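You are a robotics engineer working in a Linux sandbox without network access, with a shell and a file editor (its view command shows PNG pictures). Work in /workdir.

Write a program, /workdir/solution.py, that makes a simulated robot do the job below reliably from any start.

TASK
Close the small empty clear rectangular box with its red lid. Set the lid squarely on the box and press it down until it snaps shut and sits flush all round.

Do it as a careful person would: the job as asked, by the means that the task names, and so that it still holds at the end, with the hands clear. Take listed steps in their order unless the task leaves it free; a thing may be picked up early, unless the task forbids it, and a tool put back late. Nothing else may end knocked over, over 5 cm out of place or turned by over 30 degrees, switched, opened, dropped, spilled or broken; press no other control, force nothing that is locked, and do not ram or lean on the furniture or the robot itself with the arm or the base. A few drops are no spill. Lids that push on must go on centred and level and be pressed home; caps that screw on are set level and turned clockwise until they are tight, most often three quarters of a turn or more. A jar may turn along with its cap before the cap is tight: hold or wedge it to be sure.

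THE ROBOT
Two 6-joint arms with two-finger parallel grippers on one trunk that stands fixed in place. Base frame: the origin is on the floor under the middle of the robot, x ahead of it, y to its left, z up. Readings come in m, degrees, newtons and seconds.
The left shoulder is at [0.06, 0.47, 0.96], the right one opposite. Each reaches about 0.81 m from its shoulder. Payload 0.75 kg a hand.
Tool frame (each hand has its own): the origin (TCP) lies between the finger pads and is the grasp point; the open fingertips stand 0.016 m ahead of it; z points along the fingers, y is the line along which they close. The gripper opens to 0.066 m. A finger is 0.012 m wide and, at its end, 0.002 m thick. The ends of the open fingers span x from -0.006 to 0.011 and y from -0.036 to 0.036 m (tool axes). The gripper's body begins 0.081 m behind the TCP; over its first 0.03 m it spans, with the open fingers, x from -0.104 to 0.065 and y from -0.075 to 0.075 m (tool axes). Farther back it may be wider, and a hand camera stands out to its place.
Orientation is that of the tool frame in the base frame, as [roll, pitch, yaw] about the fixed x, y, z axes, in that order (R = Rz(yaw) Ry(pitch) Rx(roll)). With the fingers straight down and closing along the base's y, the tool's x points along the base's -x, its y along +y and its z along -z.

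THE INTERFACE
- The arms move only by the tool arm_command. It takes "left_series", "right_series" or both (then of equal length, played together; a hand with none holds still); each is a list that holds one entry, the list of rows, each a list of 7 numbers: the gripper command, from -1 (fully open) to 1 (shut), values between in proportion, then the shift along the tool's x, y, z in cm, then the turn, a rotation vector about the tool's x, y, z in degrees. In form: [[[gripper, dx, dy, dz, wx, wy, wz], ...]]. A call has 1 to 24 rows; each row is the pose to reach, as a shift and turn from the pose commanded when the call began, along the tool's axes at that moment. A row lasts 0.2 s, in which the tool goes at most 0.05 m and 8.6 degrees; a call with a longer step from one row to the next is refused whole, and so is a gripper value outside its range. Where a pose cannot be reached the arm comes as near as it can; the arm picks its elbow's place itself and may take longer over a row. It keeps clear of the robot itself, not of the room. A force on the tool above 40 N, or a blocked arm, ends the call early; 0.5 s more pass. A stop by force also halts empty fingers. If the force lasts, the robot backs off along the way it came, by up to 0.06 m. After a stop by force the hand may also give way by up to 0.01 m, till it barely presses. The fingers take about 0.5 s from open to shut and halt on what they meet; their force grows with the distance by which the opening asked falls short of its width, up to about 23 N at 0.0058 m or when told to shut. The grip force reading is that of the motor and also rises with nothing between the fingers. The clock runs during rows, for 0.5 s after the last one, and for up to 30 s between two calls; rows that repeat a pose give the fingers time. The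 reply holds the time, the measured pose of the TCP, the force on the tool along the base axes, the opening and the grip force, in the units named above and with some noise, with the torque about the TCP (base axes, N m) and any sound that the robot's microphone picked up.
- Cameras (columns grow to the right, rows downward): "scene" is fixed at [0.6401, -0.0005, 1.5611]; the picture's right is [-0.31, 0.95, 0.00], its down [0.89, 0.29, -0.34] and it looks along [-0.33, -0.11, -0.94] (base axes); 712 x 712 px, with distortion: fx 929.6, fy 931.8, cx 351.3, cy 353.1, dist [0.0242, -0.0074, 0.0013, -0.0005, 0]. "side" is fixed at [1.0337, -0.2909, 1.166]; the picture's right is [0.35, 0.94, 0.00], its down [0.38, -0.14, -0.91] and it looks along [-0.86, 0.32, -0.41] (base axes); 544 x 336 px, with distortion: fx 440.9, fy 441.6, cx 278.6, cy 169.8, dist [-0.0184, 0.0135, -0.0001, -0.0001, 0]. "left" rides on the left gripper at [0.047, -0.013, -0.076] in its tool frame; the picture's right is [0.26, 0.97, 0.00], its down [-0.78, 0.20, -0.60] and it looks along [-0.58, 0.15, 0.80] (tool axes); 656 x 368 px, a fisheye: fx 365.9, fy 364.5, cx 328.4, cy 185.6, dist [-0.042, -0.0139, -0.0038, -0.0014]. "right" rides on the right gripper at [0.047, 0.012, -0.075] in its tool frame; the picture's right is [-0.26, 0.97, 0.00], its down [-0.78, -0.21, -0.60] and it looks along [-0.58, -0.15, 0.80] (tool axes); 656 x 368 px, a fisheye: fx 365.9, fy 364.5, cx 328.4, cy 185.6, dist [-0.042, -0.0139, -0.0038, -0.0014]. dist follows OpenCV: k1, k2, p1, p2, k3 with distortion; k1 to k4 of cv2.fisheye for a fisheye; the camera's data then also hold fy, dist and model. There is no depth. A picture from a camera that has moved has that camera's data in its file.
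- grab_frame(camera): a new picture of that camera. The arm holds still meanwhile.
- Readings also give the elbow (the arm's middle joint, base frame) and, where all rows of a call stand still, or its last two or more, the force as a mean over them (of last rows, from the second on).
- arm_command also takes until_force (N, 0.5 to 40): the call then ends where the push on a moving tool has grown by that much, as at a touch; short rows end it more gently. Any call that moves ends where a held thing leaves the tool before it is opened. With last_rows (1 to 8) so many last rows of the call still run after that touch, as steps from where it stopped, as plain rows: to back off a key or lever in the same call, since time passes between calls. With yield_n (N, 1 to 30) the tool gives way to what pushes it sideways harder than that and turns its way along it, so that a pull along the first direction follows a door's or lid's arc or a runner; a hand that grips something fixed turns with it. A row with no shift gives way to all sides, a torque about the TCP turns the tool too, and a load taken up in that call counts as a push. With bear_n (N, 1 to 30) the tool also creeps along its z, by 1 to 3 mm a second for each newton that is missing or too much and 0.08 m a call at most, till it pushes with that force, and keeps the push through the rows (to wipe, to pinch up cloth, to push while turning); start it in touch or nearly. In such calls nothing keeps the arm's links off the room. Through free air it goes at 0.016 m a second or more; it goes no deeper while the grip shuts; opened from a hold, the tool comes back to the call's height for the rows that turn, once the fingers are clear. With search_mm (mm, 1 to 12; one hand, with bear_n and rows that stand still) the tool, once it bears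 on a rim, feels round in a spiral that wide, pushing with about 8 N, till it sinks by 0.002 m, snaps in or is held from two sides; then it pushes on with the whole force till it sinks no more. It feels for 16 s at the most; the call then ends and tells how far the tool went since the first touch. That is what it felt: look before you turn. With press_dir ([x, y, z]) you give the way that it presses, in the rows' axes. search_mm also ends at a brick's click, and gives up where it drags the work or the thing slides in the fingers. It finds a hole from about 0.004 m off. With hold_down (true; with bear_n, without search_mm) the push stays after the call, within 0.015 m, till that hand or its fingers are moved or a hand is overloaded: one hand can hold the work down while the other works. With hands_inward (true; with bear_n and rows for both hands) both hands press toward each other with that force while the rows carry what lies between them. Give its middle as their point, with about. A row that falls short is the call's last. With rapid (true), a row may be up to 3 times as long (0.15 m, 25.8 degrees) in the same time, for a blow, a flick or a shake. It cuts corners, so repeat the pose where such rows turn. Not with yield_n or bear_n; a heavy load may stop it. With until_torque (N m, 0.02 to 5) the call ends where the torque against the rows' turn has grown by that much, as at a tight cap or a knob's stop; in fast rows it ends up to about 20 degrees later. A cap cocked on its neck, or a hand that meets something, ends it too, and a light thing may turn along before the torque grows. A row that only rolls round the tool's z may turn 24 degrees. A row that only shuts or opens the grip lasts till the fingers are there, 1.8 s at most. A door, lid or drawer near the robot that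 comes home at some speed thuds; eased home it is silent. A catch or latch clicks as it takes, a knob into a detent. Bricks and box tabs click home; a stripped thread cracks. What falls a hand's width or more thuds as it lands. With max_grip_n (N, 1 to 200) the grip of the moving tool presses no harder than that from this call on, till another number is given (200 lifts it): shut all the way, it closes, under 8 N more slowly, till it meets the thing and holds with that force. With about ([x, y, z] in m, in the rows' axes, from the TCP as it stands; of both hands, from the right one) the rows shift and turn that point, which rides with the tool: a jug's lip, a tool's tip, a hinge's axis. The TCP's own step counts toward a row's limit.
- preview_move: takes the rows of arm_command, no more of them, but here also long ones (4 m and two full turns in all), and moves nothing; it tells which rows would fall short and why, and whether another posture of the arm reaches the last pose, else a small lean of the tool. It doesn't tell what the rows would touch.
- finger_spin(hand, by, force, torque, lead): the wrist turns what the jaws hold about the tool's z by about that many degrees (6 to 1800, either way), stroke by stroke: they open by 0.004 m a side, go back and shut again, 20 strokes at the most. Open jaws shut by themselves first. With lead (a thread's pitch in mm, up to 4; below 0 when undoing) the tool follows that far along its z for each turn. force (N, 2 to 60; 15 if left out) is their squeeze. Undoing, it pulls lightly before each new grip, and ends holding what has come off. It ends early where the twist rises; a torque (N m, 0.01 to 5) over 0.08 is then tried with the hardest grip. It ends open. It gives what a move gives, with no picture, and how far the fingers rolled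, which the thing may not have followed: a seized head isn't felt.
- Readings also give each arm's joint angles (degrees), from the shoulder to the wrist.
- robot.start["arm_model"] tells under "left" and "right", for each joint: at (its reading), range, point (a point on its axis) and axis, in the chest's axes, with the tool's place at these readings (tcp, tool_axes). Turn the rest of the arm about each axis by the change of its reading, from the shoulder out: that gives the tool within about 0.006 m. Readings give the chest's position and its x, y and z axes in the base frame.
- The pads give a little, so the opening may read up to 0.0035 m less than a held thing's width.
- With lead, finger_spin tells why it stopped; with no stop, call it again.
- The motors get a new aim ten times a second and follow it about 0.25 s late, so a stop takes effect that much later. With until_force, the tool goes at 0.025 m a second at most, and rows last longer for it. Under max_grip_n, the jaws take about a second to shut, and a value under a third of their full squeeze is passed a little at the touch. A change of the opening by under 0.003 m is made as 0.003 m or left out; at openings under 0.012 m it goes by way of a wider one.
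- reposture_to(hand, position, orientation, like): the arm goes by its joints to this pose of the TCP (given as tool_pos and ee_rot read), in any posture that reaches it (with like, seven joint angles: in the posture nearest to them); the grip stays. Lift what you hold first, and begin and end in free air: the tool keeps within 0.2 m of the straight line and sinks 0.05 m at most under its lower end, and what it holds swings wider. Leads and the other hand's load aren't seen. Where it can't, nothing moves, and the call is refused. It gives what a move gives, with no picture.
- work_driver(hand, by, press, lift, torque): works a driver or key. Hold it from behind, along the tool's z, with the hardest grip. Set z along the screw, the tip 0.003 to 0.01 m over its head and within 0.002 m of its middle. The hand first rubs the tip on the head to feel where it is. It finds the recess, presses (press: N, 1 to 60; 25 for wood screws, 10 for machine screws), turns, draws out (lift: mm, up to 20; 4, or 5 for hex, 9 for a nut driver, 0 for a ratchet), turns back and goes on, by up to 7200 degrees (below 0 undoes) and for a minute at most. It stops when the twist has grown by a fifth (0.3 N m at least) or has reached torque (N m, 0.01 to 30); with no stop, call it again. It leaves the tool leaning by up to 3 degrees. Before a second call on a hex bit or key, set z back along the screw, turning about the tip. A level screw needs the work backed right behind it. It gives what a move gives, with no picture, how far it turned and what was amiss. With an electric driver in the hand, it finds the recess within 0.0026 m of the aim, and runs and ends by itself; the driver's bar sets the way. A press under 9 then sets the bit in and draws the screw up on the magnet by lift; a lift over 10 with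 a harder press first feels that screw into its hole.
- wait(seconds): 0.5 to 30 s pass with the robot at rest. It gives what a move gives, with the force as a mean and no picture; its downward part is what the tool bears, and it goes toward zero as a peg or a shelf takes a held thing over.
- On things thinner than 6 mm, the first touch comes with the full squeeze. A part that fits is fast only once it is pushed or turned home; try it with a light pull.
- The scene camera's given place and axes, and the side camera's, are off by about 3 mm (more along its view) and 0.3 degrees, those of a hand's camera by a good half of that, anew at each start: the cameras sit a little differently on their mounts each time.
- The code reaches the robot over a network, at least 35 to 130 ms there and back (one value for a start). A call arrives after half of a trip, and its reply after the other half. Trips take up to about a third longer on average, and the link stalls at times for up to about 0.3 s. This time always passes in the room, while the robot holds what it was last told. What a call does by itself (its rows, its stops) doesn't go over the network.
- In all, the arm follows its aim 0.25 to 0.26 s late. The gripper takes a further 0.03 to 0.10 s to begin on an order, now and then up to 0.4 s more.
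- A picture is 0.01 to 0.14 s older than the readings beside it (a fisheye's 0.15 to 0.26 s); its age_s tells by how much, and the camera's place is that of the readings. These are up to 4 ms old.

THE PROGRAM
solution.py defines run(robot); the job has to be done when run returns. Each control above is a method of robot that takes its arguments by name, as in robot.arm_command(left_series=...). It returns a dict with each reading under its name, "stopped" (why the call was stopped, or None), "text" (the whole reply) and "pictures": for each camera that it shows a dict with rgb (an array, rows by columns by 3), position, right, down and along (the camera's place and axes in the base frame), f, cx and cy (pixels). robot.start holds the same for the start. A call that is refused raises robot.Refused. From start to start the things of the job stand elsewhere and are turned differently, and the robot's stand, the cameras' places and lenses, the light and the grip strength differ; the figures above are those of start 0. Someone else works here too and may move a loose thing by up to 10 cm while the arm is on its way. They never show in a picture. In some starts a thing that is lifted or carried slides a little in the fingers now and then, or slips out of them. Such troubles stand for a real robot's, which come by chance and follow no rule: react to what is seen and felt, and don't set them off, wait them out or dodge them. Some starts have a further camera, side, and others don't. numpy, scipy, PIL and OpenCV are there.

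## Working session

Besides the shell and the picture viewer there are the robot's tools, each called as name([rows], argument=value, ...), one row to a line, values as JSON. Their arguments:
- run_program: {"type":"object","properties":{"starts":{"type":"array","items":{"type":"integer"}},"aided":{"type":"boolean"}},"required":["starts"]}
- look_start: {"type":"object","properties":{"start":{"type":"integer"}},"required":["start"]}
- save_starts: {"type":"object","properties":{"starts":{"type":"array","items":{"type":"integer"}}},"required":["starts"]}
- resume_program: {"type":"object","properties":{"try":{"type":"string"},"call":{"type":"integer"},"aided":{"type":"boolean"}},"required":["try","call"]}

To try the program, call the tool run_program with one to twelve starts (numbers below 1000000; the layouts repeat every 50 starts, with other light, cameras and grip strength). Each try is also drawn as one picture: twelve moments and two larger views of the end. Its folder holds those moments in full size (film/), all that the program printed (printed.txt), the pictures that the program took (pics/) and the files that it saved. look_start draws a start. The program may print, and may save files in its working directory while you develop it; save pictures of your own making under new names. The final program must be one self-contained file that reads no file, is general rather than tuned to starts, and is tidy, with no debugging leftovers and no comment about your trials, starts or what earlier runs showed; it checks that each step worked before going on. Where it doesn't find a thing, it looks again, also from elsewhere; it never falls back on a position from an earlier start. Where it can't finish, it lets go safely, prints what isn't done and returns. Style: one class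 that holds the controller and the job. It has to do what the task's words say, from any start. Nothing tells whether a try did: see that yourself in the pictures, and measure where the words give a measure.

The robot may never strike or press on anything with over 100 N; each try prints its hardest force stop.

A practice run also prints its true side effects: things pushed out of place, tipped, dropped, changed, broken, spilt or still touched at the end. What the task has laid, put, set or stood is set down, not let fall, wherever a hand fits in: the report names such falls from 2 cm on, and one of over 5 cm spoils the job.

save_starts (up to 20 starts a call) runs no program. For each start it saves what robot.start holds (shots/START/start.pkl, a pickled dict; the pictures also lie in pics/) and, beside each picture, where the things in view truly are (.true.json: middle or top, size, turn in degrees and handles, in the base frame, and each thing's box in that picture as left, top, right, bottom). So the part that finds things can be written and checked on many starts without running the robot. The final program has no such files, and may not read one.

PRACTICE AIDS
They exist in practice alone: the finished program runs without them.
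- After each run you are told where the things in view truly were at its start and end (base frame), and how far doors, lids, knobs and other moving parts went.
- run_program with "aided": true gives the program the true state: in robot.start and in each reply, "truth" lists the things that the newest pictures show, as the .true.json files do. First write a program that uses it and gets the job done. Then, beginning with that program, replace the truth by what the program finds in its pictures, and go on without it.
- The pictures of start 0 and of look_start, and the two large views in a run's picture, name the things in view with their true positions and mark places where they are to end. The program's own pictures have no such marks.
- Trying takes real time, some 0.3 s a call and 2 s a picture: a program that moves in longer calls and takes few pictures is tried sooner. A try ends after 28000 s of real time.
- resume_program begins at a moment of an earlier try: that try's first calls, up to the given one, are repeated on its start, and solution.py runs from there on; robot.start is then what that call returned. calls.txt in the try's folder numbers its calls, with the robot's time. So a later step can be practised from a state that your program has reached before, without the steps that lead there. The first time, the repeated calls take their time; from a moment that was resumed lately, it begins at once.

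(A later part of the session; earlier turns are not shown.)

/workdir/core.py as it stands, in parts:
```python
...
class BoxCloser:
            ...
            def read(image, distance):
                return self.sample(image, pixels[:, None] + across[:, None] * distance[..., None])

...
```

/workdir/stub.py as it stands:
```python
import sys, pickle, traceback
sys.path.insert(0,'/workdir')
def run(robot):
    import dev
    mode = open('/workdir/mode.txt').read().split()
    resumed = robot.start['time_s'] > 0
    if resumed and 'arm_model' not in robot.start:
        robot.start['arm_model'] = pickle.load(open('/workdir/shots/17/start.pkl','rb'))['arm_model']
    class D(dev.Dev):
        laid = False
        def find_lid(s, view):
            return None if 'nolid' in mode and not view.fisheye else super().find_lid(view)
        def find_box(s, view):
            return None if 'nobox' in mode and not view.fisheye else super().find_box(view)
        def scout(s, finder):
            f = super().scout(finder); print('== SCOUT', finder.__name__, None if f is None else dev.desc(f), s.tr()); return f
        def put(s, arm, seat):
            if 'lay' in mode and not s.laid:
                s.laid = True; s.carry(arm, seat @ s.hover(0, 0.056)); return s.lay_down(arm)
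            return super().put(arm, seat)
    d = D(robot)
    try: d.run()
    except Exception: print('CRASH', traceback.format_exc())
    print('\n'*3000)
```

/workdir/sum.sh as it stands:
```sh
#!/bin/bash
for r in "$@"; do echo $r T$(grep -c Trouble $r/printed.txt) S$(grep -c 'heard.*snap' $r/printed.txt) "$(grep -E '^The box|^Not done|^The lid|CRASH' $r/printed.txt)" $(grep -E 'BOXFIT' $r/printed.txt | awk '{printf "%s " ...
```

```bash
cd /workdir && grep -vE '^\s*$' runs/070_start691/printed.txt | awk '/== pull_box call 3 /,/== take call/' | cut -c1-250 | grep -v 'lid scene' | head -60; echo;  grep -vE '^\s*$' runs/070_start641/printed.txt | awk '/== take call 18/,/== survey call 38/' | cut -c1-250 | tail -22
```

```text
== pull_box call 3 t 6.6
    4 l err [-0.3 -0.9 -3.1 -0.2  0.4  0. ] q [36. 40. 56.  0. 74. -0.] F [-17.7, 13.5, -1.3] gap 0.0661 lag [-0.15  0.15 -1.6   0.7  -0.1   0.5 ]  box [0.588, 0.098, 0.75] -134.0 t0 lid [0.53, -0.177, 0.738] -135.0 t0
    5 l err [-1.7 -1.4 -2.9 -0.1  0.5 -0.1] q [36. 49. 54.  0. 68. -0.] F [-19.3, 13.4, 2.0] gap 0.0661 lag [-0.15  0.15 -1.6   0.7  -0.1   0.5 ]  box [0.588, 0.098, 0.75] -134.0 t0 lid [0.53, -0.177, 0.738] -135.0 t0
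     cal left [-0.4 -0.1  1.6  1.2 -3.5 -0.7] rest [ 8.9  0.9  0.4  0.3 -1.2  0.1]
  PULLFIT True True 0.82 [-1.   5.3  5.6  2.8  1.9 -1.6] [-1.   5.3  0.   0.   0.  -1.6]  box [0.588, 0.098, 0.75] -134.0 t0 lid [0.53, -0.177, 0.738] -135.0 t0
    7 l err [-0.2 -1.4 -3.4 -0.4  0.4 -0.3] q [36. 54. 44. -1. 76.  1.] F [-23.3, 17.6, -0.6] gap 0.0661 lag [-0.15  0.23 -1.6   0.24  0.16  0.5 ] 
  PULLFIT False False 0.4 [-2.2  6.1 12.9 -0.6 -1.5 -2.2] None  box [0.588, 0.098, 0.75] -134.0 t0 lid [0.53, -0.177, 0.738] -135.0 t0
    9 l err [ 0.2 -0.1 -4.7  0.2  0.5  0.1] q [36. 41. 56. -1. 77.  1.] F [22.5, -14.4, -1.2] gap 0.0661 lag [-0.15  0.23 -1.6   0.24  0.16  0.5 ]  box [0.588, 0.098, 0.75] -134.0 t0 lid [0.53, -0.177, 0.738] -135.0 t0
    10 l err [-0.3  0.6  1.4 -0.6 -0.8 -0.1] q [  3. -17. 115.   1.  81.   3.] F [13.2, -2.9, 1.6] gap 0.0661 lag [-0.15  0.23 -1.6   0.24  0.16  0.5 ]  box [0.588, 0.098, 0.75] -134.0 t0 lid [0.53, -0.177, 0.738] -135.0 t0
  box [0.5852 0.094  0.7652] rpy [-0.  -0.  46.2]
  CHECK [-0.1 -0.1  0. ] True  box [0.588, 0.098, 0.75] -134.0 t0 lid [0.53, -0.177, 0.738] -135.0 t0
Trouble: the rim was not seen below the hand
== recover call 11 t 23.0
== survey call 11 t 23.0
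  box [0.5852 0.094  0.765 ] rpy [ 0.  -0.  46.2]
== pick call 12 t 23.0
  plan inf 1.5 s
== pull_box call 12 t 23.0
    13 l err [ 0.4 -0.8 -3.2 -0.   0.5  0.2] q [36. 40. 56.  0. 75.  0.] F [-17.4, 13.4, -1.9] gap 0.0661 lag [-0.15  0.15 -1.6   0.7  -0.1   0.5 ]  box [0.588, 0.098, 0.75] -134.0 t0 lid [0.53, -0.177, 0.738] -135.0 t0
    14 l err [-0.9 -1.6 -3.2 -0.3  0.3 -0.1] q [36. 49. 53.  0. 67. -0.] F [-18.6, 13.1, 1.9] gap 0.0661 lag [-0.15  0.15 -1.6   0.7  -0.1   0.5 ]  box [0.588, 0.098, 0.75] -134.0 t0 lid [0.53, -0.177, 0.738] -135.0 t0
     cal left [-0.2 -0.1  1.5  0.7 -3.2 -0.4] rest [ 8.2  0.5  0.4  0.1 -1.1  0.1]
  PULLFIT True True 0.83 [-0.3  4.7  5.2  2.2  2.  -1.8] [-0.3  4.7  0.   0.   0.  -1.8]  box [0.588, 0.098, 0.75] -134.0 t0 lid [0.53, -0.177, 0.738] -135.0 t0
    16 l err [-0.8 -1.5 -3.2 -0.1  0.3 -0.1] q [36. 53. 45. -1. 75.  1.] F [-23.4, 16.8, -0.3] gap 0.0661 lag [-0.15  0.08 -1.6   0.22  0.23  0.5 ] 
     cal left [-0.9  0.8  1.   2.3 -2.  -1.1] rest [ 1.7  1.7  2.   0.4 -0.3  0.2]
  PULLFIT False True 0.58 [-1.2  4.1  9.9  0.1 -3.   0.2] [-1.2  4.1  0.   0.   0.   0.3]  box [0.588, 0.098, 0.75] -134.0 t0 lid [0.53, -0.177, 0.738] -135.0 t0
    19 l err [-0.6 -0.3 -4.7  0.   0.6 -0. ] q [36. 53. 54. -1. 47. -1.] F [4.4, -4.6, 2.2] gap 0.0 lag [-0.1   0.08 -1.6  -0.39  0.23  0.9 ] 
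    20 l err [ 2.4 -1.2  6.5 -0.3 -0.6  0.1] q [36. 56. 55. -2. 42. -1.] F [-18.4, 13.9, 4.5] gap 0.0 lag [-0.1   0.1  -1.6   0.01  0.56  0.9 ] 
    21 l err [ 2.  -1.4  5.1 -0.5 -0.6  0.1] q [36. 56. 55. -2. 41. -1.] F [-0.8, 0.8, 6.4] gap 0.0 lag [-0.1   0.1  -1.6   0.37  0.56  0.97] 
    22 l err [ 2.3 -1.1  4.9 -0.5 -0.7 -0. ] q [36. 56. 55. -2. 41. -1.] F [6.2, -4.5, 7.3] gap 0.0 lag [-0.1   0.1  -1.6   0.77  0.56  0.91] 
    23 l err [ 2.  -1.   4.9 -0.4 -0.5 -0.1] q [36. 56. 55. -1. 41. -2.] F [-3.7, 4.0, 9.4] gap 0.0 lag [-0.1   0.1  -1.6   1.12  0.66  0.91] 
    24 l err [ 1.8 -0.5  4.9 -0.2 -0.3  0.1] q [36. 56. 55. -2. 42. -1.] F [-6.8, 6.0, 11.4] gap 0.0 lag [-0.1   0.15 -1.6   1.39  0.66  1.26] 
    25 l err [10.2  7.8  4.6  0.1 -0.6  0.6] q [45. 55. 58. -9. 41. 13.] F [5.5, 1.3, 13.9] gap 0.0 lag [-0.1   0.15 -1.6   1.39  0.66  1.26]  box [0.448, -0.01, 0.75] -133.0 t0 lid [0.53, -0.177, 0.738] -135.0 t0
    26 l err [ 3.8  2.1  1.7 -0.2 -0.7  0.3] q [43. 55. 59. -8. 39. 10.] F [9.0, -7.6, 12.3] gap 0.0 lag [-0.1   0.15 -1.6   1.39  0.66  1.26]  box [0.46, -0.009, 0.768] -126.0 t15 lid [0.53, -0.177, 0.738] -135.0 t0
    27 l err [ -2.2   4.2 -12.3   1.    0.8   0. ] q [43. 50. 58. -7. 46.  9.] F [3.8, -3.4, -8.2] gap 0.0 lag [-0.1   0.15 -1.6   1.39  0.66  1.26]  box [0.448, -0.023, 0.75] -114.0 t0 lid [0.53, -0.177, 0.738] -135.0 t0
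    28 l err [ -1.2   3.6 -11.7   1.2   1.    0.3] q [43. 42. 57. -6. 58.  8.] F [-0.2, -0.3, -8.7] gap 0.0 lag [-0.1   0.15 -1.6   1.39  0.66  1.26]  box [0.448, -0.023, 0.75] -114.0 t0 lid [0.53, -0.177, 0.738] -135.0 t0
    29 l err [-4.5  1.2 -2.8 -0.6 -0.1 -0.1] q [  3. -17. 116.   1.  81.   3.] F [12.6, -1.4, 0.9] gap 0.0661 lag [-0.1   0.15 -1.6   1.39  0.66  1.26]  box [0.448, -0.023, 0.75] -114.0 t0 lid [0.53, -0.177, 0.738] -135.0 t0
  box [ 0.4463 -0.0275  0.7719] rpy [ 0.   0.  65.6]
  CHECK [-138.9 -121.5    0. ] False  box [0.448, -0.023, 0.75] -114.0 t0 lid [0.53, -0.177, 0.738] -135.0 t0
== survey call 30 t 60.5
  box [ 0.4463 -0.0275  0.7721] rpy [ 0.   0.  65.6]
== pick call 31 t 60.5
  plan 0.8 right [ 0.5277 -0.1831  0.7234] rpy [ 0.   0.  45.1] 18 0.1 s
== take call 31 t 60.5 right [ 0.5277 -0.1831  0.7234] rpy [ 0.   0.  45.1] 18 0.0 0.003

  [26] lid right share 0.97 [ 0.5216 -0.179   0.7324] rpy [-0.2 -0.2 45. ] d [ 0.2 -0.2  0.2 -0.  -0.3 -0. ]  box [0.553, 0.07, 0.75] -131.0 t0 lid [0.53, -0.177, 0.738] -135.0 t0
     cal right [ 0.9 -0.2  0.7 -1.8  1.3 -1.2] rest [-0.7  2.2 -1.3  0.3  0.3 -0.1]
    27 r err [ 0.3 -0.3  0.4  0.1 -0.1  0. ] q [ 25.  34. 112.  33.  13. -47.] F [-10.2, -4.7, 9.0] gap 0.0608 lag [ 0.11  0.18 -1.6   0.7  -0.33  0.5 ] 
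    28 r err [-0.1  0.6  0.8 -0.1 -0.3 -0.2] q [ 26.  35. 110.  29.  14. -42.] F [-11.5, -7.0, 5.6] gap 0.0608 lag [ 0.11  0.18 -1.6   0.7  -0.33  0.5 ]  box [0.553, 0.07, 0.75] -131.0 t0 lid [0.53, -0.177, 0.738] -135.0 t0
    29 r err [-0.1  0.2  0.8 -0.1 -0.2  0. ] q [ 26.  35. 110.  29.  14. -43.] F [-12.5, -6.0, 10.0] gap 0.0608 lag [ 0.11  0.18 -1.6   0.7  -0.33  0.5 ]  box [0.553, 0.07, 0.75] -131.0 t0 lid [0.53, -0.177, 0.738] -135.0 t0
  [31] lid right share 0.84 [ 0.5227 -0.1734  0.7338] rpy [ 1.  -1.  46.4] d [-0.3  1.4  1.2  1.4  0.   1.5]  box [0.553, 0.07, 0.75] -131.0 t0 lid [0.532, -0.172, 0.739] -134.0 t0
  held: tip front [-81.5   0.7  -5.8] rot [ -1.2 -21.   -1.3] gap 0.0488
    32 r err [-1.7  0.7 -1.   0.  -0.  -0. ] q [ 26.  33. 110.  27.  15. -40.] F [10.5, 5.3, -11.4] gap 0.0488 lag [ 0.11  0.18 -1.61  0.7  -0.33  0.18] 
== deliver call 32 t 60.4 right
  [33] lid right share 0.89 [ 0.5211 -0.1734  0.7463] rpy [ 0.4  0.  45.6] d [ 0.1 -0.7 -1.6 -1.2  0.3 -0.8]  box [0.553, 0.07, 0.75] -131.0 t0 lid [0.53, -0.171, 0.753] -134.0 t0
  held: tip front [-80.9   0.2  -5.8] rot [ -0.5 -22.1  -0.6] gap 0.0488
== put call 33 t 60.4 right [0.5462 0.0694 0.7742] rpy [ 0.   0.  49.2]
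== carry call 33 t 60.4 right [0.5421 0.0646 0.8449] rpy [  0.  -10.   49.2]
   !! 34 stopped in row 8 (right hand): the held thing left the tool; the commanded pose is now the measured one
    34 r err [ 0.   2.8 -4.  -0.2  0.4  0.3] q [ 25.  20. 116.  41.  15. -54.] F [2.0, 0.5, 0.7] gap 0.0 lag [ 0.11  0.18 -1.61  0.7  -0.33  0.18]  box [0.553, 0.07, 0.75] -131.0 t0 lid [0.536, -0.181, 0.738] -129.0 t0
Trouble: the right arm was stopped: stopped in row 8 (right hand): the held thing left the tool; the commanded pose is now the measured one
== recover call 34 t 63.1
== let_go call 34 t 63.1 right
    36 r err [ 0.5 -1.4  0.4 -0.1 -0.2 -0.3] q [ 24.  16. 120.  40.  16. -52.] F [12.4, 8.2, -7.0] gap 0.0659 lag [-0.15  0.15 -1.6   0.7  -0.1   0.5 ]  box [0.553, 0.07, 0.75] -131.0 t0 lid [0.536, -0.181, 0.738] -129.0 t0
    37 r err [ 0.2 -1.7  0.4 -0.2 -0.  -0.5] q [ 24.   5. 114.  19.  31. -30.] F [0.4, 0.0, -10.7] gap 0.0659 lag [-0.15  0.15 -1.6   0.7  -0.1   0.5 ]  box [0.553, 0.07, 0.75] -131.0 t0 lid [0.536, -0.181, 0.738] -129.0 t0
    38 r err [-0.3  0.2  2.1  0.7 -1.   0.2] q [  4. -17. 115.   1.  81.   3.] F [14.4, 1.6, 1.9] gap 0.0659 lag [-0.15  0.15 -1.6   0.7  -0.1   0.5 ]  box [0.553, 0.07, 0.75] -131.0 t0 lid [0.536, -0.181, 0.738] -129.0 t0
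== survey call 38 t 72.5
```

```bash
cd /workdir && for f in $(grep -l "left the tool" runs/0[2-7]*/printed.txt); do echo "## $f"; grep -vE '^\s*$' $f | grep -B7 -A1 -E '!! .*left the tool' | grep -E '==|held:|!!| err ' | cut -c1-60,95-250 | tail -12 | cut -c1-200; done 2>/dev/null | head -150
```

```text
## runs/020_start2/printed.txt
  held: tip front [-81.1   0.6  -6.2] rot [ -0.1 -18.   -0.9
    19 r err [-0.4 -0.2 -1.8 -0.3  0.1  0.1] q [ 32.  27. 122.0] gap 0.0486 lag [-0.    0.08 -1.38  0.86 -0.12  0.34] 
== deliver call 19 t 31.5 right
  held: tip front [-81.    0.5  -6.5] rot [ -0.  -18.2  -1. 
== put call 20 t 31.5 right [0.4563 0.0553 0.7757] rpy [ 0. 
== carry call 20 t 31.5 right [0.4551 0.0544 0.8464] rpy [  
   !! 21 stopped in row 8 (right hand): the held thing left w the measured one
    21 r err [ 0.3  1.8 -2.9 -0.6  0.2 -0. ] q [ 31.  13. 12-1.1] gap 0.0 lag [-0.    0.08 -1.38  0.86 -0.12  0.34]  box [0.453, 0.059, 0.75] -142.0 t0 lid [0.461, -0.17, 0.738] -134.0 t0
## runs/024_start17/printed.txt
    58 r err [ 1.2  0.   2.8  0.4 -0.1 -0. ] q [ 28.  49.  86.8] gap 0.0595 lag [-0.54  0.33 -1.55  1.9  -0.35  0.54] 
    59 r err [ 2.3 -4.7  0.4 -0.   0.2 -0.2] q [ 29.  50.  8, 20.1] gap 0.0595 lag [-0.54  0.33 -1.55  1.9  -0.35  0.54]  box [0.37, 0.093, 0.75] 126.0 t0 lid [0.443, -0.013, 0.77] -92.0 t22
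    60 r err [ 4.3 -6.3  2.2  0.   0.1 -0.3] q [ 29.  50.  8, 24.0] gap 0.0592 lag [-0.54  0.33 -1.55  1.9  -0.35  0.54]  box [0.37, 0.093, 0.75] 126.0 t0 lid [0.443, -0.013, 0.77] -92.0 t22
   !! 61 stopped in row 3 (right hand): the held thing left w the measured one
  held: tip front [-81.3  -0.6  -7.3] rot [  0.5 -13.9  -0.1
    110 l err [ 0.5 -0.3 -2.3  0.1  0.1 -0.2] q [ 42.  54.  -7.4] gap 0.049 lag [-0.19  0.1  -2.31  0.49  0.24  0.11] 
== deliver call 110 t 239.4 left
  held: tip front [-81.1  -0.3  -7.5] rot [  0.5 -14.   -0.1
== put call 111 t 239.4 left [0.3651 0.0941 0.7683] rpy [  0
== carry call 111 t 239.4 left [0.3672 0.0912 0.8391] rpy [ 
   !! 112 stopped in row 11 (left hand): the held thing leftow the measured one
    112 l err [ 5.  -0.8  5.2  1.1  1.1  0.5] q [ 43.  32.  -0.8] gap 0.0 lag [-0.19  0.1  -2.31  0.49  0.24  0.11]  box [0.369, 0.094, 0.75] 126.0 t0 lid [0.474, 0.06, 0.758] -75.0 t40
## runs/024_start19/printed.txt
  held: tip front [-79.9   0.7  -5.2] rot [ -1.1 -20.8  -0.7
    19 r err [-0.8  0.8 -1.5  0.   0.   0.2] q [ 28.  40.  90.1] gap 0.0488 lag [-0.25 -0.   -1.78  0.53 -0.17  0.29] 
== deliver call 19 t 36.9 right
  held: tip front [-79.4   0.7  -5.8] rot [ -0.1 -22.2   0.1
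== hand_over call 20 t 36.9 right [0.45   0.     0.8375] rpy
== carry call 20 t 36.9 right [0.45   0.     0.8375] rpy [  
   !! 21 stopped in row 6 (right hand): the held thing left w the measured one
    21 r err [  1.9  -0.6 -23.5  -2.    2.2  -0.1] q [ 27.  -0.4, 0.3] gap 0.0 lag [-0.25 -0.   -1.78  0.53 -0.17  0.29]  box [0.465, 0.116, 0.75] 150.0 t0 lid [0.563, -0.138, 0.738] -136.0 t0
## runs/026_start122/printed.txt
== hand_over call 19 t 34.7 right [ 0.4752 -0.0156  0.8336] 
== carry call 19 t 34.7 right [ 0.4752 -0.0156  0.8336] rpy 
   !! 20 stopped in row 7 (right hand): the held thing left w the measured one
    20 r err [  1.7   0.5 -10.9  -0.9   1.   -0. ] q [ 33.  -1.3, -2.2] gap 0.0 lag [-0.26 -0.05 -1.64  0.59 -0.01  0.08]  box [0.415, 0.105, 0.75] 164.0 t0 lid [0.532, -0.102, 0.738] -134.0 t0
  held: tip front [-80.3   0.4  -6.7] rot [  0.  -18.2   0.4
    40 r err [ 0.5 -0.9  0.7  0.1  0.1  0.2] q [ 34.  40.  910.2] gap 0.049 lag [-0.24  0.18 -1.79  0.53  0.06  0.66] 
== deliver call 40 t 75.2 right
  held: tip front [-80.6   0.2  -7. ] rot [ -0.1 -18.2   0.5
== hand_over call 41 t 75.2 right [ 0.4796 -0.0127  0.8336] 
== carry call 41 t 75.2 right [ 0.4796 -0.0127  0.8336] rpy 
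   !! 42 stopped in row 10 (right hand): the held thing leftow the measured one
    42 r err [ 2.1 -1.8  2.5  0.4 -0.4 -0.4] q [ 33.  27. 10.5] gap 0.0 lag [-0.24  0.18 -1.79  0.53  0.06  0.66]  box [0.415, 0.105, 0.75] 164.0 t0 lid [0.525, -0.125, 0.733] -135.0 t4
## runs/027_start172/printed.txt
    160 l err [-5.  -3.6  1.4 -1.1  0.6 -0.2] q [ 64.   6. 1-8.5] gap 0.049 lag [ 0.01  0.61 -1.72  3.55 -0.32  0.67]  box [0.424, 0.103, 0.75] 164.0 t0 lid [0.402, 0.088, 0.97] -12.0 t18
    161 l err [-0.1 -6.5  4.2 -2.  -0.2  0.2] q [ 36.   6. 1 -3.4] gap 0.049 lag [ 0.01  0.61 -1.72  3.55 -0.32  0.67]  box [0.424, 0.103, 0.75] 164.0 t0 lid [0.54, 0.291, 0.975] 17.0 t19
== pull_box call 161 t 268.6
    162 r err [-0.  -0.2 -0.2  0.1 -0.4  0.5] q [57. 41. 57.3] gap 0.0658 lag [-0.23  0.19 -1.69  0.61 -0.33  0.36]  box [0.424, 0.103, 0.75] 164.0 t0 lid [0.539, 0.292, 0.975] 17.0 t19
    163 r err [-1.6 -0.5 -0.9 -0.  -0.4  0.8] q [57. 47. 55.] gap 0.0658 lag [-0.23  0.19 -1.69  0.61 -0.33  0.36]  box [0.424, 0.103, 0.75] 164.0 t0 lid [0.539, 0.292, 0.975] 17.0 t19
   !! 165 heard: thud
   !! 165 stopped in row 14 (left hand): the held thing leftow the measured one
    165 l err [-5.2 -3.4  6.3 -1.6  0.5 -0.1] q [ 64.   5. 1.4] gap 0.0 lag [ 0.01  0.61 -1.72  3.55 -0.32  0.67]  box [0.424, 0.103, 0.75] 164.0 t0 lid [0.554, 0.122, 0.738] 116.0 t0
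## runs/030_start250/printed.txt
  held: tip front [-80.7   0.1  -5.7] rot [ -0.  -22.2   0.1
    30 r err [-2.2  0.2 -5.3 -0.   0.7  0.1] q [ 23.  43.  911.2] gap 0.0486 lag [-0.2   0.07 -2.22  0.49 -0.36  0.62] 
== deliver call 30 t 56.1 right
  held: tip front [-80.5   0.3  -6. ] rot [  0.  -22.6   0.3
== hand_over call 31 t 56.1 right [0.45   0.     0.8424] rpy
== carry call 31 t 56.1 right [0.45   0.     0.8424] rpy [ 0
   !! 32 stopped in row 8 (right hand): the held thing left w the measured one
    32 r err [-1.  -0.2 -4.5 -0.4  0.5 -0.3] q [ 21.  31.  9-1.4] gap 0.0 lag [-0.2   0.07 -2.22  0.49 -0.36  0.62]  box [0.519, -0.037, 0.75] -63.0 t0 lid [0.606, -0.172, 0.738] -135.0 t0
## runs/031_start250/printed.txt
== carry call 22 t 34.7 right [0.45   0.     0.8435] rpy [ 0
    23 r err [ 2.6 -0.6  2.1  0.1 -0.3 -0.5] q [ 21.  30.  97.6] gap 0.0486 lag [-0.26  0.06 -2.05  0.44 -0.12  0.15]  box [0.519, -0.037, 0.75] -63.0 t0 lid [0.606, -0.181, 0.853] -137.0 t11
  held: tip front [-80.2  -0.3  -6.5] rot [  0.6 -22.2   1.1
    25 r err [ 1.8 -2.4 -0.2 -0.1 -0.  -0.1] q [ 29.  30.  9 1.7] gap 0.0486 lag [-0.26  0.06 -2.05  0.44 -0.12  0.15]  box [0.519, -0.037, 0.75] -63.0 t0 lid [0.529, -0.092, 0.85] -118.0 t5
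  held: tip front [-80.5  -0.6  -6.5] rot [  0.8 -22.2   1.2
   !! 27 stopped in row 10 (right hand): the held thing leftow the measured one
    27 r err [ 1.7 -5.4 -1.3 -0.3 -0.6 -0.9] q [ 39.  33.  8.1] gap 0.0 lag [-0.26  0.06 -2.05  0.44 -0.12  0.15]  box [0.519, -0.037, 0.75] -63.0 t0 lid [0.43, -0.019, 0.758] -88.0 t40
## runs/032_start309/printed.txt
  held: tip front [-80.5   0.4  -6.1] rot [  0.2 -18.1   0.3
    19 r err [ 0.4  1.7  2.6  0.  -0.  -0.1] q [ 32.  34. 10.5] gap 0.049 lag [-0.25  0.14 -1.36  0.8  -0.21  0.66] 
== deliver call 19 t 30.1 right
  held: tip front [-80.1   1.   -6.1] rot [  0.2 -18.5   0.2
== put call 20 t 30.1 right [0.36   0.1426 0.7676] rpy [ 0. 
== carry call 20 t 30.1 right [0.3594 0.1408 0.8384] rpy [  
   !! 21 stopped in row 4 (right hand): the held thing left w the measured one
    21 r err [  0.5  -1.5 -44.4  -4.3   3.8  -0. ] q [ 32.  -2.8, -0.2] gap 0.0 lag [-0.25  0.14 -1.36  0.8  -0.21  0.66]  box [0.367, 0.142, 0.75] 69.0 t0 lid [0.499, -0.137, 0.738] -135.0 t0
## runs/033_start378/printed.txt
  held: tip front [-80.7   0.7  -5.5] rot [  0.  -17.6  -0.7
    19 r err [-1.5 -1.5 -3.9 -0.4  0.1 -0.1] q [ 35.  40.  910.8] gap 0.0488 lag [-0.12  0.08 -1.92  0.48  0.09  0.39] 
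== deliver call 19 t 35.8 right
  held: tip front [-80.1   0.7  -6.4] rot [  0.1 -18.1  -0.6
== hand_over call 20 t 35.8 right [0.45   0.     0.8397] rpy
== carry call 20 t 35.8 right [0.45   0.     0.8397] rpy [  
   !! 21 stopped in row 7 (right hand): the held thing left w the measured one
    21 r err [ -0.2   0.7 -15.6  -1.1   1.2   0.1] q [ 34.  0.3, 0.9] gap 0.0 lag [-0.12  0.08 -1.92  0.48  0.09  0.39]  box [0.418, 0.185, 0.75] -42.0 t0 lid [0.531, -0.1, 0.738] -133.0 t0
## runs/034_start414/printed.txt
  held: tip front [-82.    0.6  -4.8] rot [  0.4 -10.2   0.2
    31 r err [ 0.1  0.6 -0.5  0.1 -0.1  0. ] q [  43.   55. 15.3, -8.1] gap 0.0491 lag [-0.14  0.15 -2.04  0.03  0.36  0.56] 
== deliver call 31 t 63.9 right
  held: tip front [-81.4   0.4  -5.5] rot [  0.6 -10.4   0.1
== hand_over call 32 t 63.9 right [ 0.3594 -0.0179  0.8339] 
== carry call 32 t 63.9 right [ 0.3594 -0.0179  0.8339] rpy 
   !! 33 stopped in row 6 (right hand): the held thing left w the measured one
    33 r err [  0.   -2.3 -27.5   0.1  -3.4  -0.2] q [  42. 13.4, 11.0, -0.3] gap 0.0 lag [-0.14  0.15 -2.04  0.03  0.36  0.56]  box [0.371, 0.076, 0.75] -15.0 t0 lid [0.343, -0.1, 0.738] 180.0 t0
## runs/036_start462/printed.txt
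  held: tip front [-80.9   0.7  -6.6] rot [  0.  -18.7   0.7
== put call 20 t 31.0 right [0.3691 0.0572 0.7675] rpy [  0.
== carry call 20 t 31.0 right [0.3696 0.0551 0.8382] rpy [  
   !! 21 stopped in row 9 (right hand): the held thing left w the measured one
    21 r err [ 1.3  0.6  1.   0.1 -0.5 -0. ] q [ 35.  26. 107] gap 0.0 lag [-0.08  0.09 -1.71  0.6  -0.07  0.59]  box [0.371, 0.052, 0.75] -77.0 t0 lid [0.533, -0.105, 0.738] -135.0 t0
    40 r err [-1.6 -0.4 -1.6 -0.   0.4  0.2] q [ 36.  41.  98.8] gap 0.0502 lag [-0.14  0.07 -1.72  0.75 -0.32  0.42] 
== deliver call 40 t 65.4 right
  held: tip front [-82.    0.9  -6.4] rot [ -0.4 -18.1  -0.5
== put call 41 t 65.4 right [0.3691 0.0572 0.7675] rpy [  0.
== carry call 41 t 65.4 right [0.3694 0.0558 0.8382] rpy [  
   !! 42 stopped in row 5 (right hand): the held thing left w the measured one
    42 r err [  1.6   0.2 -42.5  -5.3   5.3   0. ] q [ 35.  .9, 0.1] gap 0.0 lag [-0.14  0.07 -1.72  0.75 -0.32  0.42]  box [0.371, 0.052, 0.75] -77.0 t0 lid [0.534, -0.101, 0.738] -135.0 t0
## runs/038_start36/printed.txt
## runs/049_start41/printed.txt
## runs/065_start464/printed.txt
  held: tip front [-83.   -0.4  -4.8] rot [  0.4 -13.5  -0.2
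    83 r err [-2.  -1.6  0.4  0.1  0.   0.1] q [  43.   57. 15.8, -8.5] gap 0.0489 lag [-0.12  0.11 -1.74  0.16  1.    0.23] 
== deliver call 83 t 150.1 right
  held: tip front [-83.2   1.6  -4.2] rot [ -0.  -13.4  -1. 
== hand_over call 84 t 150.1 right [ 0.355  -0.0194  0.8306]
== carry call 84 t 150.1 right [ 0.355  -0.0194  0.8306] rpy
   !! 85 stopped in row 8 (right hand): the held thing left w the measured one
    85 r err [-2.6 -3.7 -8.8 -0.9  0.1 -0.1] q [  41.   52. .7, 0.4] gap 0.0 lag [-0.12  0.11 -1.74  0.16  1.    0.23]  box [0.376, 0.072, 0.75] -11.0 t0 lid [0.319, -0.118, 0.733] -179.0 t4
## runs/066_start141/printed.txt
  held: tip front [-80.1   0.7  -5.1] rot [ -0.9 -21.2  -0.4
    40 r err [ 0.  -0.3 -1.3  0.1  0.   0. ] q [ 25.  33. 1112.3] gap 0.0488 lag [-0.12 -0.13 -1.79  0.72 -0.19  0.48] 
== deliver call 40 t 75.7 right
  held: tip front [-80.    0.5  -5.4] rot [ -0.3 -22.1   0.1
== put call 41 t 75.7 right [0.5437 0.0767 0.7742] rpy [ 0. 
== carry call 41 t 75.7 right [0.54   0.0718 0.845 ] rpy [  
   !! 42 stopped in row 6 (right hand): the held thing left w the measured one
    42 r err [  0.5   1.5 -22.8  -1.8   1.9   0. ] q [ 25.  0.7, -0.8] gap 0.0 lag [-0.12 -0.13 -1.79  0.72 -0.19  0.48]  box [0.548, 0.073, 0.75] -127.0 t0 lid [0.537, -0.171, 0.738] -135.0 t0
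## runs/066_start41/printed.txt
  held: tip front [-79.5   0.4  -5. ] rot [  0.1 -24.1   0.6
    42 r err [-0.4 -0.7 -1.7 -0.1 -0.  -0.2] q [ 25.  33. 1112.0] gap 0.049 lag [-0.15  0.02 -1.82  0.55 -0.25  0.37] 
== deliver call 42 t 78.9 right
  held: tip front [-79.4   0.2  -5.5] rot [  0.2 -24.3   0.6
== put call 43 t 78.9 right [0.5399 0.0693 0.7742] rpy [ 0. 
== carry call 43 t 78.9 right [0.5346 0.0621 0.8449] rpy [ -
   !! 44 stopped in row 5 (right hand): the held thing left w the measured one
    44 r err [  1.2   1.2 -27.5  -2.5   2.7  -0. ] q [ 24.  .0, 1.5] gap 0.0 lag [-0.15  0.02 -1.82  0.55 -0.25  0.37]  box [0.548, 0.07, 0.75] -126.0 t0 lid [0.541, -0.168, 0.738] -136.0 t0
## runs/068_start141/printed.txt
  held: tip front [-79.9   0.7  -5.9] rot [  0.  -21.8   0.7
    31 r err [ 0.   0.9 -1.9 -0.1  0.3 -0.1] q [ 26.  34. 1011.6] gap 0.0488 lag [-0.24  0.17 -1.9   0.67 -0.17  0.65] 
== deliver call 31 t 60.4 right
  held: tip front [-79.9   0.6  -6.2] rot [  0.  -21.9   0.6
== put call 32 t 60.4 right [0.5367 0.067  0.7741] rpy [ 0. 
== carry call 32 t 60.4 right [0.533  0.0623 0.8449] rpy [  
   !! 33 stopped in row 5 (right hand): the held thing left w the measured one
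    33 r err [  0.7  -2.1 -39.2  -2.9   3.4  -0.2] q [ 25.  0.7, -0.1] gap 0.0 lag [-0.24  0.17 -1.9   0.67 -0.17  0.65]  box [0.541, 0.063, 0.75] -129.0 t0 lid [0.537, -0.173, 0.738] -135.0 t0
## runs/068_start341/printed.txt
  held: tip front [-80.7   0.5  -6.3] rot [  0.  -22.1   0.2
```

```bash
cd /workdir && cp stub.py solution.py && echo "nolid nobox" > mode.txt
```

```text
(no output)
```

run_program(starts=[805,823], aided=true)

```text
start 805: the program ran to its end; ended at 211 s after 121 calls; force stops 0; side effects: none; picture: runs/071_start805/film.png
truly, at the start (base frame, m): sample box middle [0.396, -0.027, 0.75], turned -31.0 degrees; lid middle [0.495, -0.141, 0.738], turned -135.0 degrees
truly, at the end (base frame, m): sample box middle [0.472, 0.043, 0.75], turned -32.0 degrees; storage box middle [0.458, 0.451, 0.788], turned -129.0 degrees; plastic dish middle [0.364, 0.759, 0.739], turned -135.0 degrees; cord lock without plunger middle [0.363, 0.777, 0.73], turned -95.0 degrees; cord lock middle [0.348, 0.79, 0.73], turned 15.0 degrees
truly, parts that move: black cord lock plunger slides from 0 (shut) to 3 (open) mm: -0 at the start, -0 to -0 on the way, -0 at the end; kitchen scale tare button slides from 0 (shut) to 2 (open) mm: -0 at the start, -0 to -0 on the way, -0 at the end; burred cord lock plunger slides from 0 (shut) to 3 (open) mm: -0 at the start, -0 to -0 on the way, -0 at the end

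start 823: the program ran to its end; ended at 154 s after 91 calls; force stops 0; side effects: none; picture: runs/071_start823/film.png
truly, at the start (base frame, m): sample box middle [0.525, 0.013, 0.75], turned 43.0 degrees; lid middle [0.53, -0.177, 0.738], turned -135.0 degrees; storage box middle [0.493, 0.416, 0.788], turned -129.0 degrees
truly, at the end (base frame, m): sample box middle [0.538, 0.015, 0.75], turned 43.0 degrees; storage box middle [0.493, 0.416, 0.788], turned -129.0 degrees
truly, parts that move: kitchen scale tare button slides from 0 (shut) to 2 (open) mm: -0 at the start, -0 to -0 on the way, -0 at the end
```

```bash
cd /workdir && cp final_a.py solution.py && echo normal > mode.txt && ./sum.sh runs/071_*; grep -E 'SCOUT|Trouble' runs/071_*/printed.txt | cut -c1-200
```

```text
runs/071_start805 T0 S1 The box is shut. 0.94 0.88 lid [0.472, 0.043, 0.779] -32.0 t0
runs/071_start823 T0 S1 The box is shut. 0.98 0.93 lid [0.538, 0.015, 0.779] -136.0 t0
runs/071_start805/printed.txt:== SCOUT find_lid [ 0.4925 -0.1573  0.7302] rpy [ 0.  0. 41.]  box [0.461, 0.049, 0.75] -33.0 t0
runs/071_start805/printed.txt:== SCOUT find_box [0.4628 0.0545 0.7689] rpy [  0.    0.  148.6]  box [0.461, 0.049, 0.75] -33.0 t0
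runs/071_start805/printed.txt:== SCOUT find_lid [0.472  0.0307 0.7765] rpy [  0.    0.  145.6]  box [0.471, 0.044, 0.75] -32.0 t0
runs/071_start805/printed.txt:== SCOUT find_lid [0.4736 0.0292 0.7745] rpy [  0.    0.  145.5]  box [0.472, 0.043, 0.75] -32.0 t0
runs/071_start823/printed.txt:== SCOUT find_lid [ 0.5305 -0.1804  0.7302] rpy [ 0.   0.  43.3]  box [0.525, 0.013, 0.75] 43.0 t0 lid [0.53, -0.177, 0.738] -135.0 t0
runs/071_start823/printed.txt:== SCOUT find_box [0.5259 0.0079 0.7773] rpy [ 0.   0.  43.4]  box [0.525, 0.013, 0.75] 43.0 t0 lid [0.53, -0.177, 0.738] -135.0 t0
runs/071_start823/printed.txt:== SCOUT find_lid [0.5343 0.0152 0.7713] rpy [ 0.  0. 42.]  box [0.532, 0.019, 0.75] 43.0 t0
runs/071_start823/printed.txt:== SCOUT find_lid [0.5398 0.0115 0.77  ] rpy [ 0.   0.  42.2]  box [0.538, 0.015, 0.75] 43.0 t0
```

```bash
cd /workdir && cp core.py final_b.py && cp core.py solution.py && python -c "import ast,sys; ast.parse(open('solution.py').read())" && grep -nE 'open\(|pickle|import ' solution.py
```

```text
6:import itertools
7:from contextlib import suppress
8:from operator import itemgetter
9:from types import SimpleNamespace
11:import cv2
12:import numpy as np
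13:from numpy.linalg import inv, norm
14:from scipy.ndimage import gaussian_filter
15:from scipy.spatial import ConvexHull
16:from scipy.spatial.transform import Rotation
```

run_program(starts=[1000,1001,1002,1003,1004,1005,1006,1007,1008,1009,1010,1011])

```text
start 1000: the program ran to its end; ended at 133 s after 81 calls; force stops 0; side effects: none; picture: runs/072_start1000/film.png
truly, at the start (base frame, m): sample box middle [0.519, -0.037, 0.75], turned -63.0 degrees; lid middle [0.601, -0.177, 0.738], turned -135.0 degrees; storage box middle [0.564, 0.416, 0.788], turned -129.0 degrees
truly, at the end (base frame, m): sample box middle [0.517, -0.046, 0.75], turned -63.0 degrees; storage box middle [0.564, 0.416, 0.788], turned -129.0 degrees
truly, parts that move: kitchen scale tare button slides from 0 (shut) to 2 (open) mm: -0 at the start, -0 to -0 on the way, -0 at the end
The box is shut.

start 1001: the program ran to its end; ended at 106 s after 62 calls; force stops 0; side effects: none; picture: runs/072_start1001/film.png
truly, at the start (base frame, m): sample box middle [0.439, -0.046, 0.75], turned 126.0 degrees; lid middle [0.53, -0.177, 0.738], turned -135.0 degrees; storage box middle [0.494, 0.416, 0.788], turned -129.0 degrees
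truly, at the end (base frame, m): sample box middle [0.439, -0.035, 0.75], turned 125.0 degrees; storage box middle [0.494, 0.416, 0.788], turned -129.0 degrees; cord lock middle [0.45, 0.697, 0.73], turned -53.0 degrees; plastic dish middle [0.399, 0.724, 0.739], turned -135.0 degrees; burred cord lock middle [0.423, 0.72, 0.73], turned -87.0 degrees; cord lock middle [0.456, 0.712, 0.73], turned -173.0 degrees; black cord lock plunger middle [0.356, 0.744, 0.73], slid to -0.0 (shut 0.0, open 0.003); cord lock without plunger middle [0.399, 0.741, 0.73], turned -95.0 degrees; cord lock middle [0.36, 0.75, 0.73], turned -125.0 degrees; cord lock middle [0.456, 0.728, 0.73], turned 5.0 degrees; cord lock middle [0.383, 0.755, 0.73], turned 15.0 degrees; cord lock middle [0.453, 0.745, 0.73], turned -145.0 degrees; cord lock middle [0.422, 0.756, 0.73], turned -165.0 degrees; burred cord lock middle [0.444, 0.76, 0.73], turned -105.0 degrees; cord lock middle [0.397, 0.781, 0.73], turned 65.0 degrees
truly, parts that move: black cord lock plunger slides from 0 (shut) to 3 (open) mm: -0 at the start, -0 to -0 on the way, -0 at the end; kitchen scale tare button slides from 0 (shut) to 2 (open) mm: -0 at the start, -0 to -0 on the way, -0 at the end
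The box is shut.

start 1002: the program ran to its end; ended at 104 s after 63 calls; force stops 0; side effects: none; picture: runs/072_start1002/film.png
truly, at the start (base frame, m): sample box middle [0.453, 0.059, 0.75], turned -142.0 degrees; lid middle [0.46, -0.177, 0.738], turned -135.0 degrees; storage box middle [0.423, 0.416, 0.788], turned -129.0 degrees; kitchen scale tare button middle [0.657, -0.078, 0.739], slid to -0.0 (shut 0.0, open 0.002); kitchen scale middle [0.679, 0.021, 0.729], turned -45.0 degrees; sanding block middle [0.753, -0.117, 0.735], turned -133.0 degrees
truly, at the end (base frame, m): sample box middle [0.463, 0.065, 0.75], turned -141.0 degrees; storage box middle [0.423, 0.416, 0.788], turned -129.0 degrees
truly, parts that move: kitchen scale tare button slides from 0 (shut) to 2 (open) mm: -0 at the start, -0 to -0 on the way, -0 at the end; burred cord lock plunger slides from 0 (shut) to 3 (open) mm: -0 at the start, -0 to -0 on the way, -0 at the end; black cord lock plunger slides from 0 (shut) to 3 (open) mm: -0 at the start, -0 to -0 on the way, -0 at the end
The box is shut.

start 1003: the program ran to its end; ended at 141 s after 84 calls; force stops 0; side effects: none; picture: runs/072_start1003/film.png
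truly, at the start (base frame, m): sample box middle [0.397, 0.04, 0.75], turned -22.0 degrees; lid middle [0.53, -0.177, 0.738], turned -135.0 degrees; storage box middle [0.494, 0.416, 0.788], turned -129.0 degrees
truly, at the end (base frame, m): sample box middle [0.41, 0.037, 0.75], turned -22.0 degrees; storage box middle [0.494, 0.416, 0.788], turned -129.0 degrees; plastic dish middle [0.399, 0.724, 0.739], turned -135.0 degrees; cord lock without plunger middle [0.399, 0.741, 0.73], turned -95.0 degrees; cord lock middle [0.36, 0.75, 0.73], turned -125.0 degrees; cord lock middle [0.383, 0.755, 0.73], turned 15.0 degrees; cord lock middle [0.422, 0.756, 0.73], turned -165.0 degrees; cord lock middle [0.397, 0.781, 0.73], turned 65.0 degrees
truly, parts that move: kitchen scale tare button slides from 0 (shut) to 2 (open) mm: -0 at the start, -0 to -0 on the way, -0 at the end
The box is shut.

start 1004: the program ran to its end; ended at 94 s after 56 calls; force stops 0; side effects: none; picture: runs/072_start1004/film.png
truly, at the start (base frame, m): sample box middle [0.434, 0.049, 0.75], turned 34.0 degrees; storage box middle [0.494, 0.416, 0.788], turned -129.0 degrees; lid middle [0.53, -0.177, 0.738], turned -135.0 degrees
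truly, at the end (base frame, m): sample box middle [0.446, 0.054, 0.75], turned 36.0 degrees; storage box middle [0.494, 0.416, 0.788], turned -129.0 degrees
truly, parts that move: kitchen scale tare button slides from 0 (shut) to 2 (open) mm: -0 at the start, -0 to -0 on the way, -0 at the end
The box is shut.

start 1005: the program ran to its end; ended at 104 s after 62 calls; force stops 0; side effects: none; picture: runs/072_start1005/film.png
truly, at the start (base frame, m): sample box middle [0.396, -0.027, 0.75], turned -31.0 degrees; lid middle [0.495, -0.141, 0.738], turned -135.0 degrees; storage box middle [0.458, 0.451, 0.788], turned -129.0 degrees
truly, at the end (base frame, m): sample box middle [0.409, -0.026, 0.75], turned -29.0 degrees; storage box middle [0.458, 0.451, 0.788], turned -129.0 degrees; cord lock middle [0.414, 0.732, 0.73], turned -53.0 degrees; plastic dish middle [0.364, 0.759, 0.739], turned -135.0 degrees; burred cord lock middle [0.387, 0.755, 0.73], turned -87.0 degrees; cord lock middle [0.42, 0.747, 0.73], turned -173.0 degrees; cord lock middle [0.421, 0.764, 0.73], turned 5.0 degrees; cord lock without plunger middle [0.363, 0.776, 0.73], turned -95.0 degrees; black cord lock plunger middle [0.32, 0.779, 0.73], slid to -0.0 (shut 0.0, open 0.003); cord lock middle [0.325, 0.785, 0.73], turned -125.0 degrees
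truly, parts that move: black cord lock plunger slides from 0 (shut) to 3 (open) mm: -0 at the start, -0 to -0 on the way, -0 at the end; kitchen scale tare button slides from 0 (shut) to 2 (open) mm: -0 at the start, -0 to -0 on the way, -0 at the end
The box is shut.

start 1006: the program ran to its end; ended at 149 s after 91 calls; force stops 0; side effects: none; picture: runs/072_start1006/film.png
truly, at the start (base frame, m): sample box middle [0.438, 0.038, 0.75], turned 132.0 degrees; lid middle [0.53, -0.177, 0.738], turned -135.0 degrees; storage box middle [0.494, 0.416, 0.788], turned -129.0 degrees; kitchen scale tare button middle [0.728, -0.078, 0.739], slid to -0.0 (shut 0.0, open 0.002)
truly, at the end (base frame, m): sample box middle [0.448, 0.03, 0.75], turned 134.0 degrees; storage box middle [0.494, 0.416, 0.788], turned -129.0 degrees
truly, parts that move: kitchen scale tare button slides from 0 (shut) to 2 (open) mm: -0 at the start, -0 to -0 on the way, -0 at the end
The box is shut.

start 1007: the program ran to its end; ended at 101 s after 59 calls; force stops 0; side effects: none; picture: runs/072_start1007/film.png
truly, at the start (base frame, m): sample box middle [0.346, 0.11, 0.75], turned -106.0 degrees; lid middle [0.35, -0.1, 0.738], turned 180.0 degrees; kitchen scale tare button middle [0.559, -0.17, 0.739], slid to -0.0 (shut 0.0, open 0.002); sanding block middle [0.6, -0.265, 0.735], turned -178.0 degrees; kitchen scale middle [0.645, -0.115, 0.729], turned -90.0 degrees; rubber stamp middle [0.575, -0.345, 0.759], turned 180.0 degrees
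truly, at the end (base frame, m): sample box middle [0.349, 0.116, 0.75], turned -106.0 degrees; rubber stamp middle [0.575, -0.345, 0.759], turned 180.0 degrees; ink pad middle [0.605, -0.445, 0.728], turned -90.0 degrees; lid middle [0.349, 0.116, 0.779], turned 74.0 degrees; sanding block middle [0.6, -0.265, 0.735], turned -178.0 degrees
truly, parts that move: kitchen scale tare button slides from 0 (shut) to 2 (open) mm: -0 at the start, -0 to -0 on the way, -0 at the end
The box is shut.

start 1008: the program ran to its end; ended at 146 s after 87 calls; force stops 0; side effects: none; picture: runs/072_start1008/film.png
truly, at the start (base frame, m): sample box middle [0.395, 0.025, 0.75], turned -36.0 degrees; lid middle [0.53, -0.177, 0.738], turned -135.0 degrees; storage box middle [0.494, 0.416, 0.788], turned -129.0 degrees; kitchen scale tare button middle [0.728, -0.078, 0.739], slid to -0.0 (shut 0.0, open 0.002)
truly, at the end (base frame, m): sample box middle [0.406, 0.021, 0.75], turned -36.0 degrees; storage box middle [0.494, 0.416, 0.788], turned -129.0 degrees; plastic dish middle [0.399, 0.724, 0.739], turned -135.0 degrees
truly, parts that move: kitchen scale tare button slides from 0 (shut) to 2 (open) mm: -0 at the start, -0 to -0 on the way, -0 at the end
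The box is shut.

start 1009: the program ran to its end; ended at 211 s after 122 calls; force stops 1, the hardest at 40 N; side effects: none; picture: runs/072_start1009/film.png
truly, at the start (base frame, m): sample box middle [0.367, 0.142, 0.75], turned 69.0 degrees; lid middle [0.495, -0.141, 0.738], turned -135.0 degrees; storage box middle [0.458, 0.451, 0.788], turned -129.0 degrees; kitchen scale tare button middle [0.692, -0.043, 0.739], slid to -0.0 (shut 0.0, open 0.002); kitchen scale middle [0.714, 0.057, 0.729], turned -45.0 degrees
truly, at the end (base frame, m): sample box middle [0.379, 0.156, 0.75], turned 68.0 degrees; storage box middle [0.459, 0.452, 0.788], turned -129.0 degrees; lid middle [0.379, 0.156, 0.779], turned -112.0 degrees; plastic dish middle [0.364, 0.759, 0.739], turned -135.0 degrees
truly, parts that move: kitchen scale tare button slides from 0 (shut) to 2 (open) mm: -0 at the start, -0 to -0 on the way, -0 at the end; black cord lock plunger slides from 0 (shut) to 3 (open) mm: -0 at the start, -0 to -0 on the way, -0 at the end
Trouble: the lid lies askew on the box
Trouble: the left arm was stopped: stopped in row 6 (left hand): the force on the tool passed its limit at 40 N (the readings are from after the stop); the commanded pose is now the measured one
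The box is shut.

start 1010: the program ran to its end; ended at 100 s after 59 calls; force stops 0; side effects: none; picture: runs/072_start1010/film.png
truly, at the start (base frame, m): sample box middle [0.346, 0.156, 0.75], turned -89.0 degrees; storage box middle [0.458, 0.451, 0.788], turned -129.0 degrees; lid middle [0.495, -0.141, 0.738], turned -135.0 degrees; round tub middle [0.653, 0.655, 0.774], turned -135.0 degrees; metal scoop middle [0.82, 0.276, 0.741], turned -131.0 degrees; kitchen scale middle [0.714, 0.057, 0.729], turned -45.0 degrees; kitchen scale tare button middle [0.692, -0.043, 0.739], slid to -0.0 (shut 0.0, open 0.002)
truly, at the end (base frame, m): sample box middle [0.345, 0.165, 0.75], turned -88.0 degrees; storage box middle [0.458, 0.451, 0.788], turned -129.0 degrees; lid middle [0.345, 0.165, 0.779], turned -88.0 degrees; plastic dish middle [0.364, 0.759, 0.739], turned -135.0 degrees; cord lock middle [0.325, 0.785, 0.73], turned -125.0 degrees
truly, parts that move: kitchen scale tare button slides from 0 (shut) to 2 (open) mm: -0 at the start, -0 to -0 on the way, -0 at the end; burred cord lock plunger slides from 0 (shut) to 3 (open) mm: -0 at the start, -0 to -0 on the way, -0 at the end; black cord lock plunger slides from 0 (shut) to 3 (open) mm: -0 at the start, -0 to -0 on the way, -0 at the end
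The box is shut.

start 1011: the program ran to its end; ended at 100 s after 58 calls; force stops 0; side effects: none; picture: runs/072_start1011/film.png
truly, at the start (base frame, m): sample box middle [0.355, 0.127, 0.75], turned -87.0 degrees; lid middle [0.53, -0.106, 0.738], turned -135.0 degrees; storage box middle [0.494, 0.486, 0.788], turned -129.0 degrees
truly, at the end (base frame, m): sample box middle [0.353, 0.132, 0.75], turned -87.0 degrees; storage box middle [0.494, 0.486, 0.788], turned -129.0 degrees; lid middle [0.353, 0.132, 0.779], turned -87.0 degrees
truly, parts that move: kitchen scale tare button slides from 0 (shut) to 2 (open) mm: -0 at the start, -0 to -0 on the way, -0 at the end
The box is shut.
```

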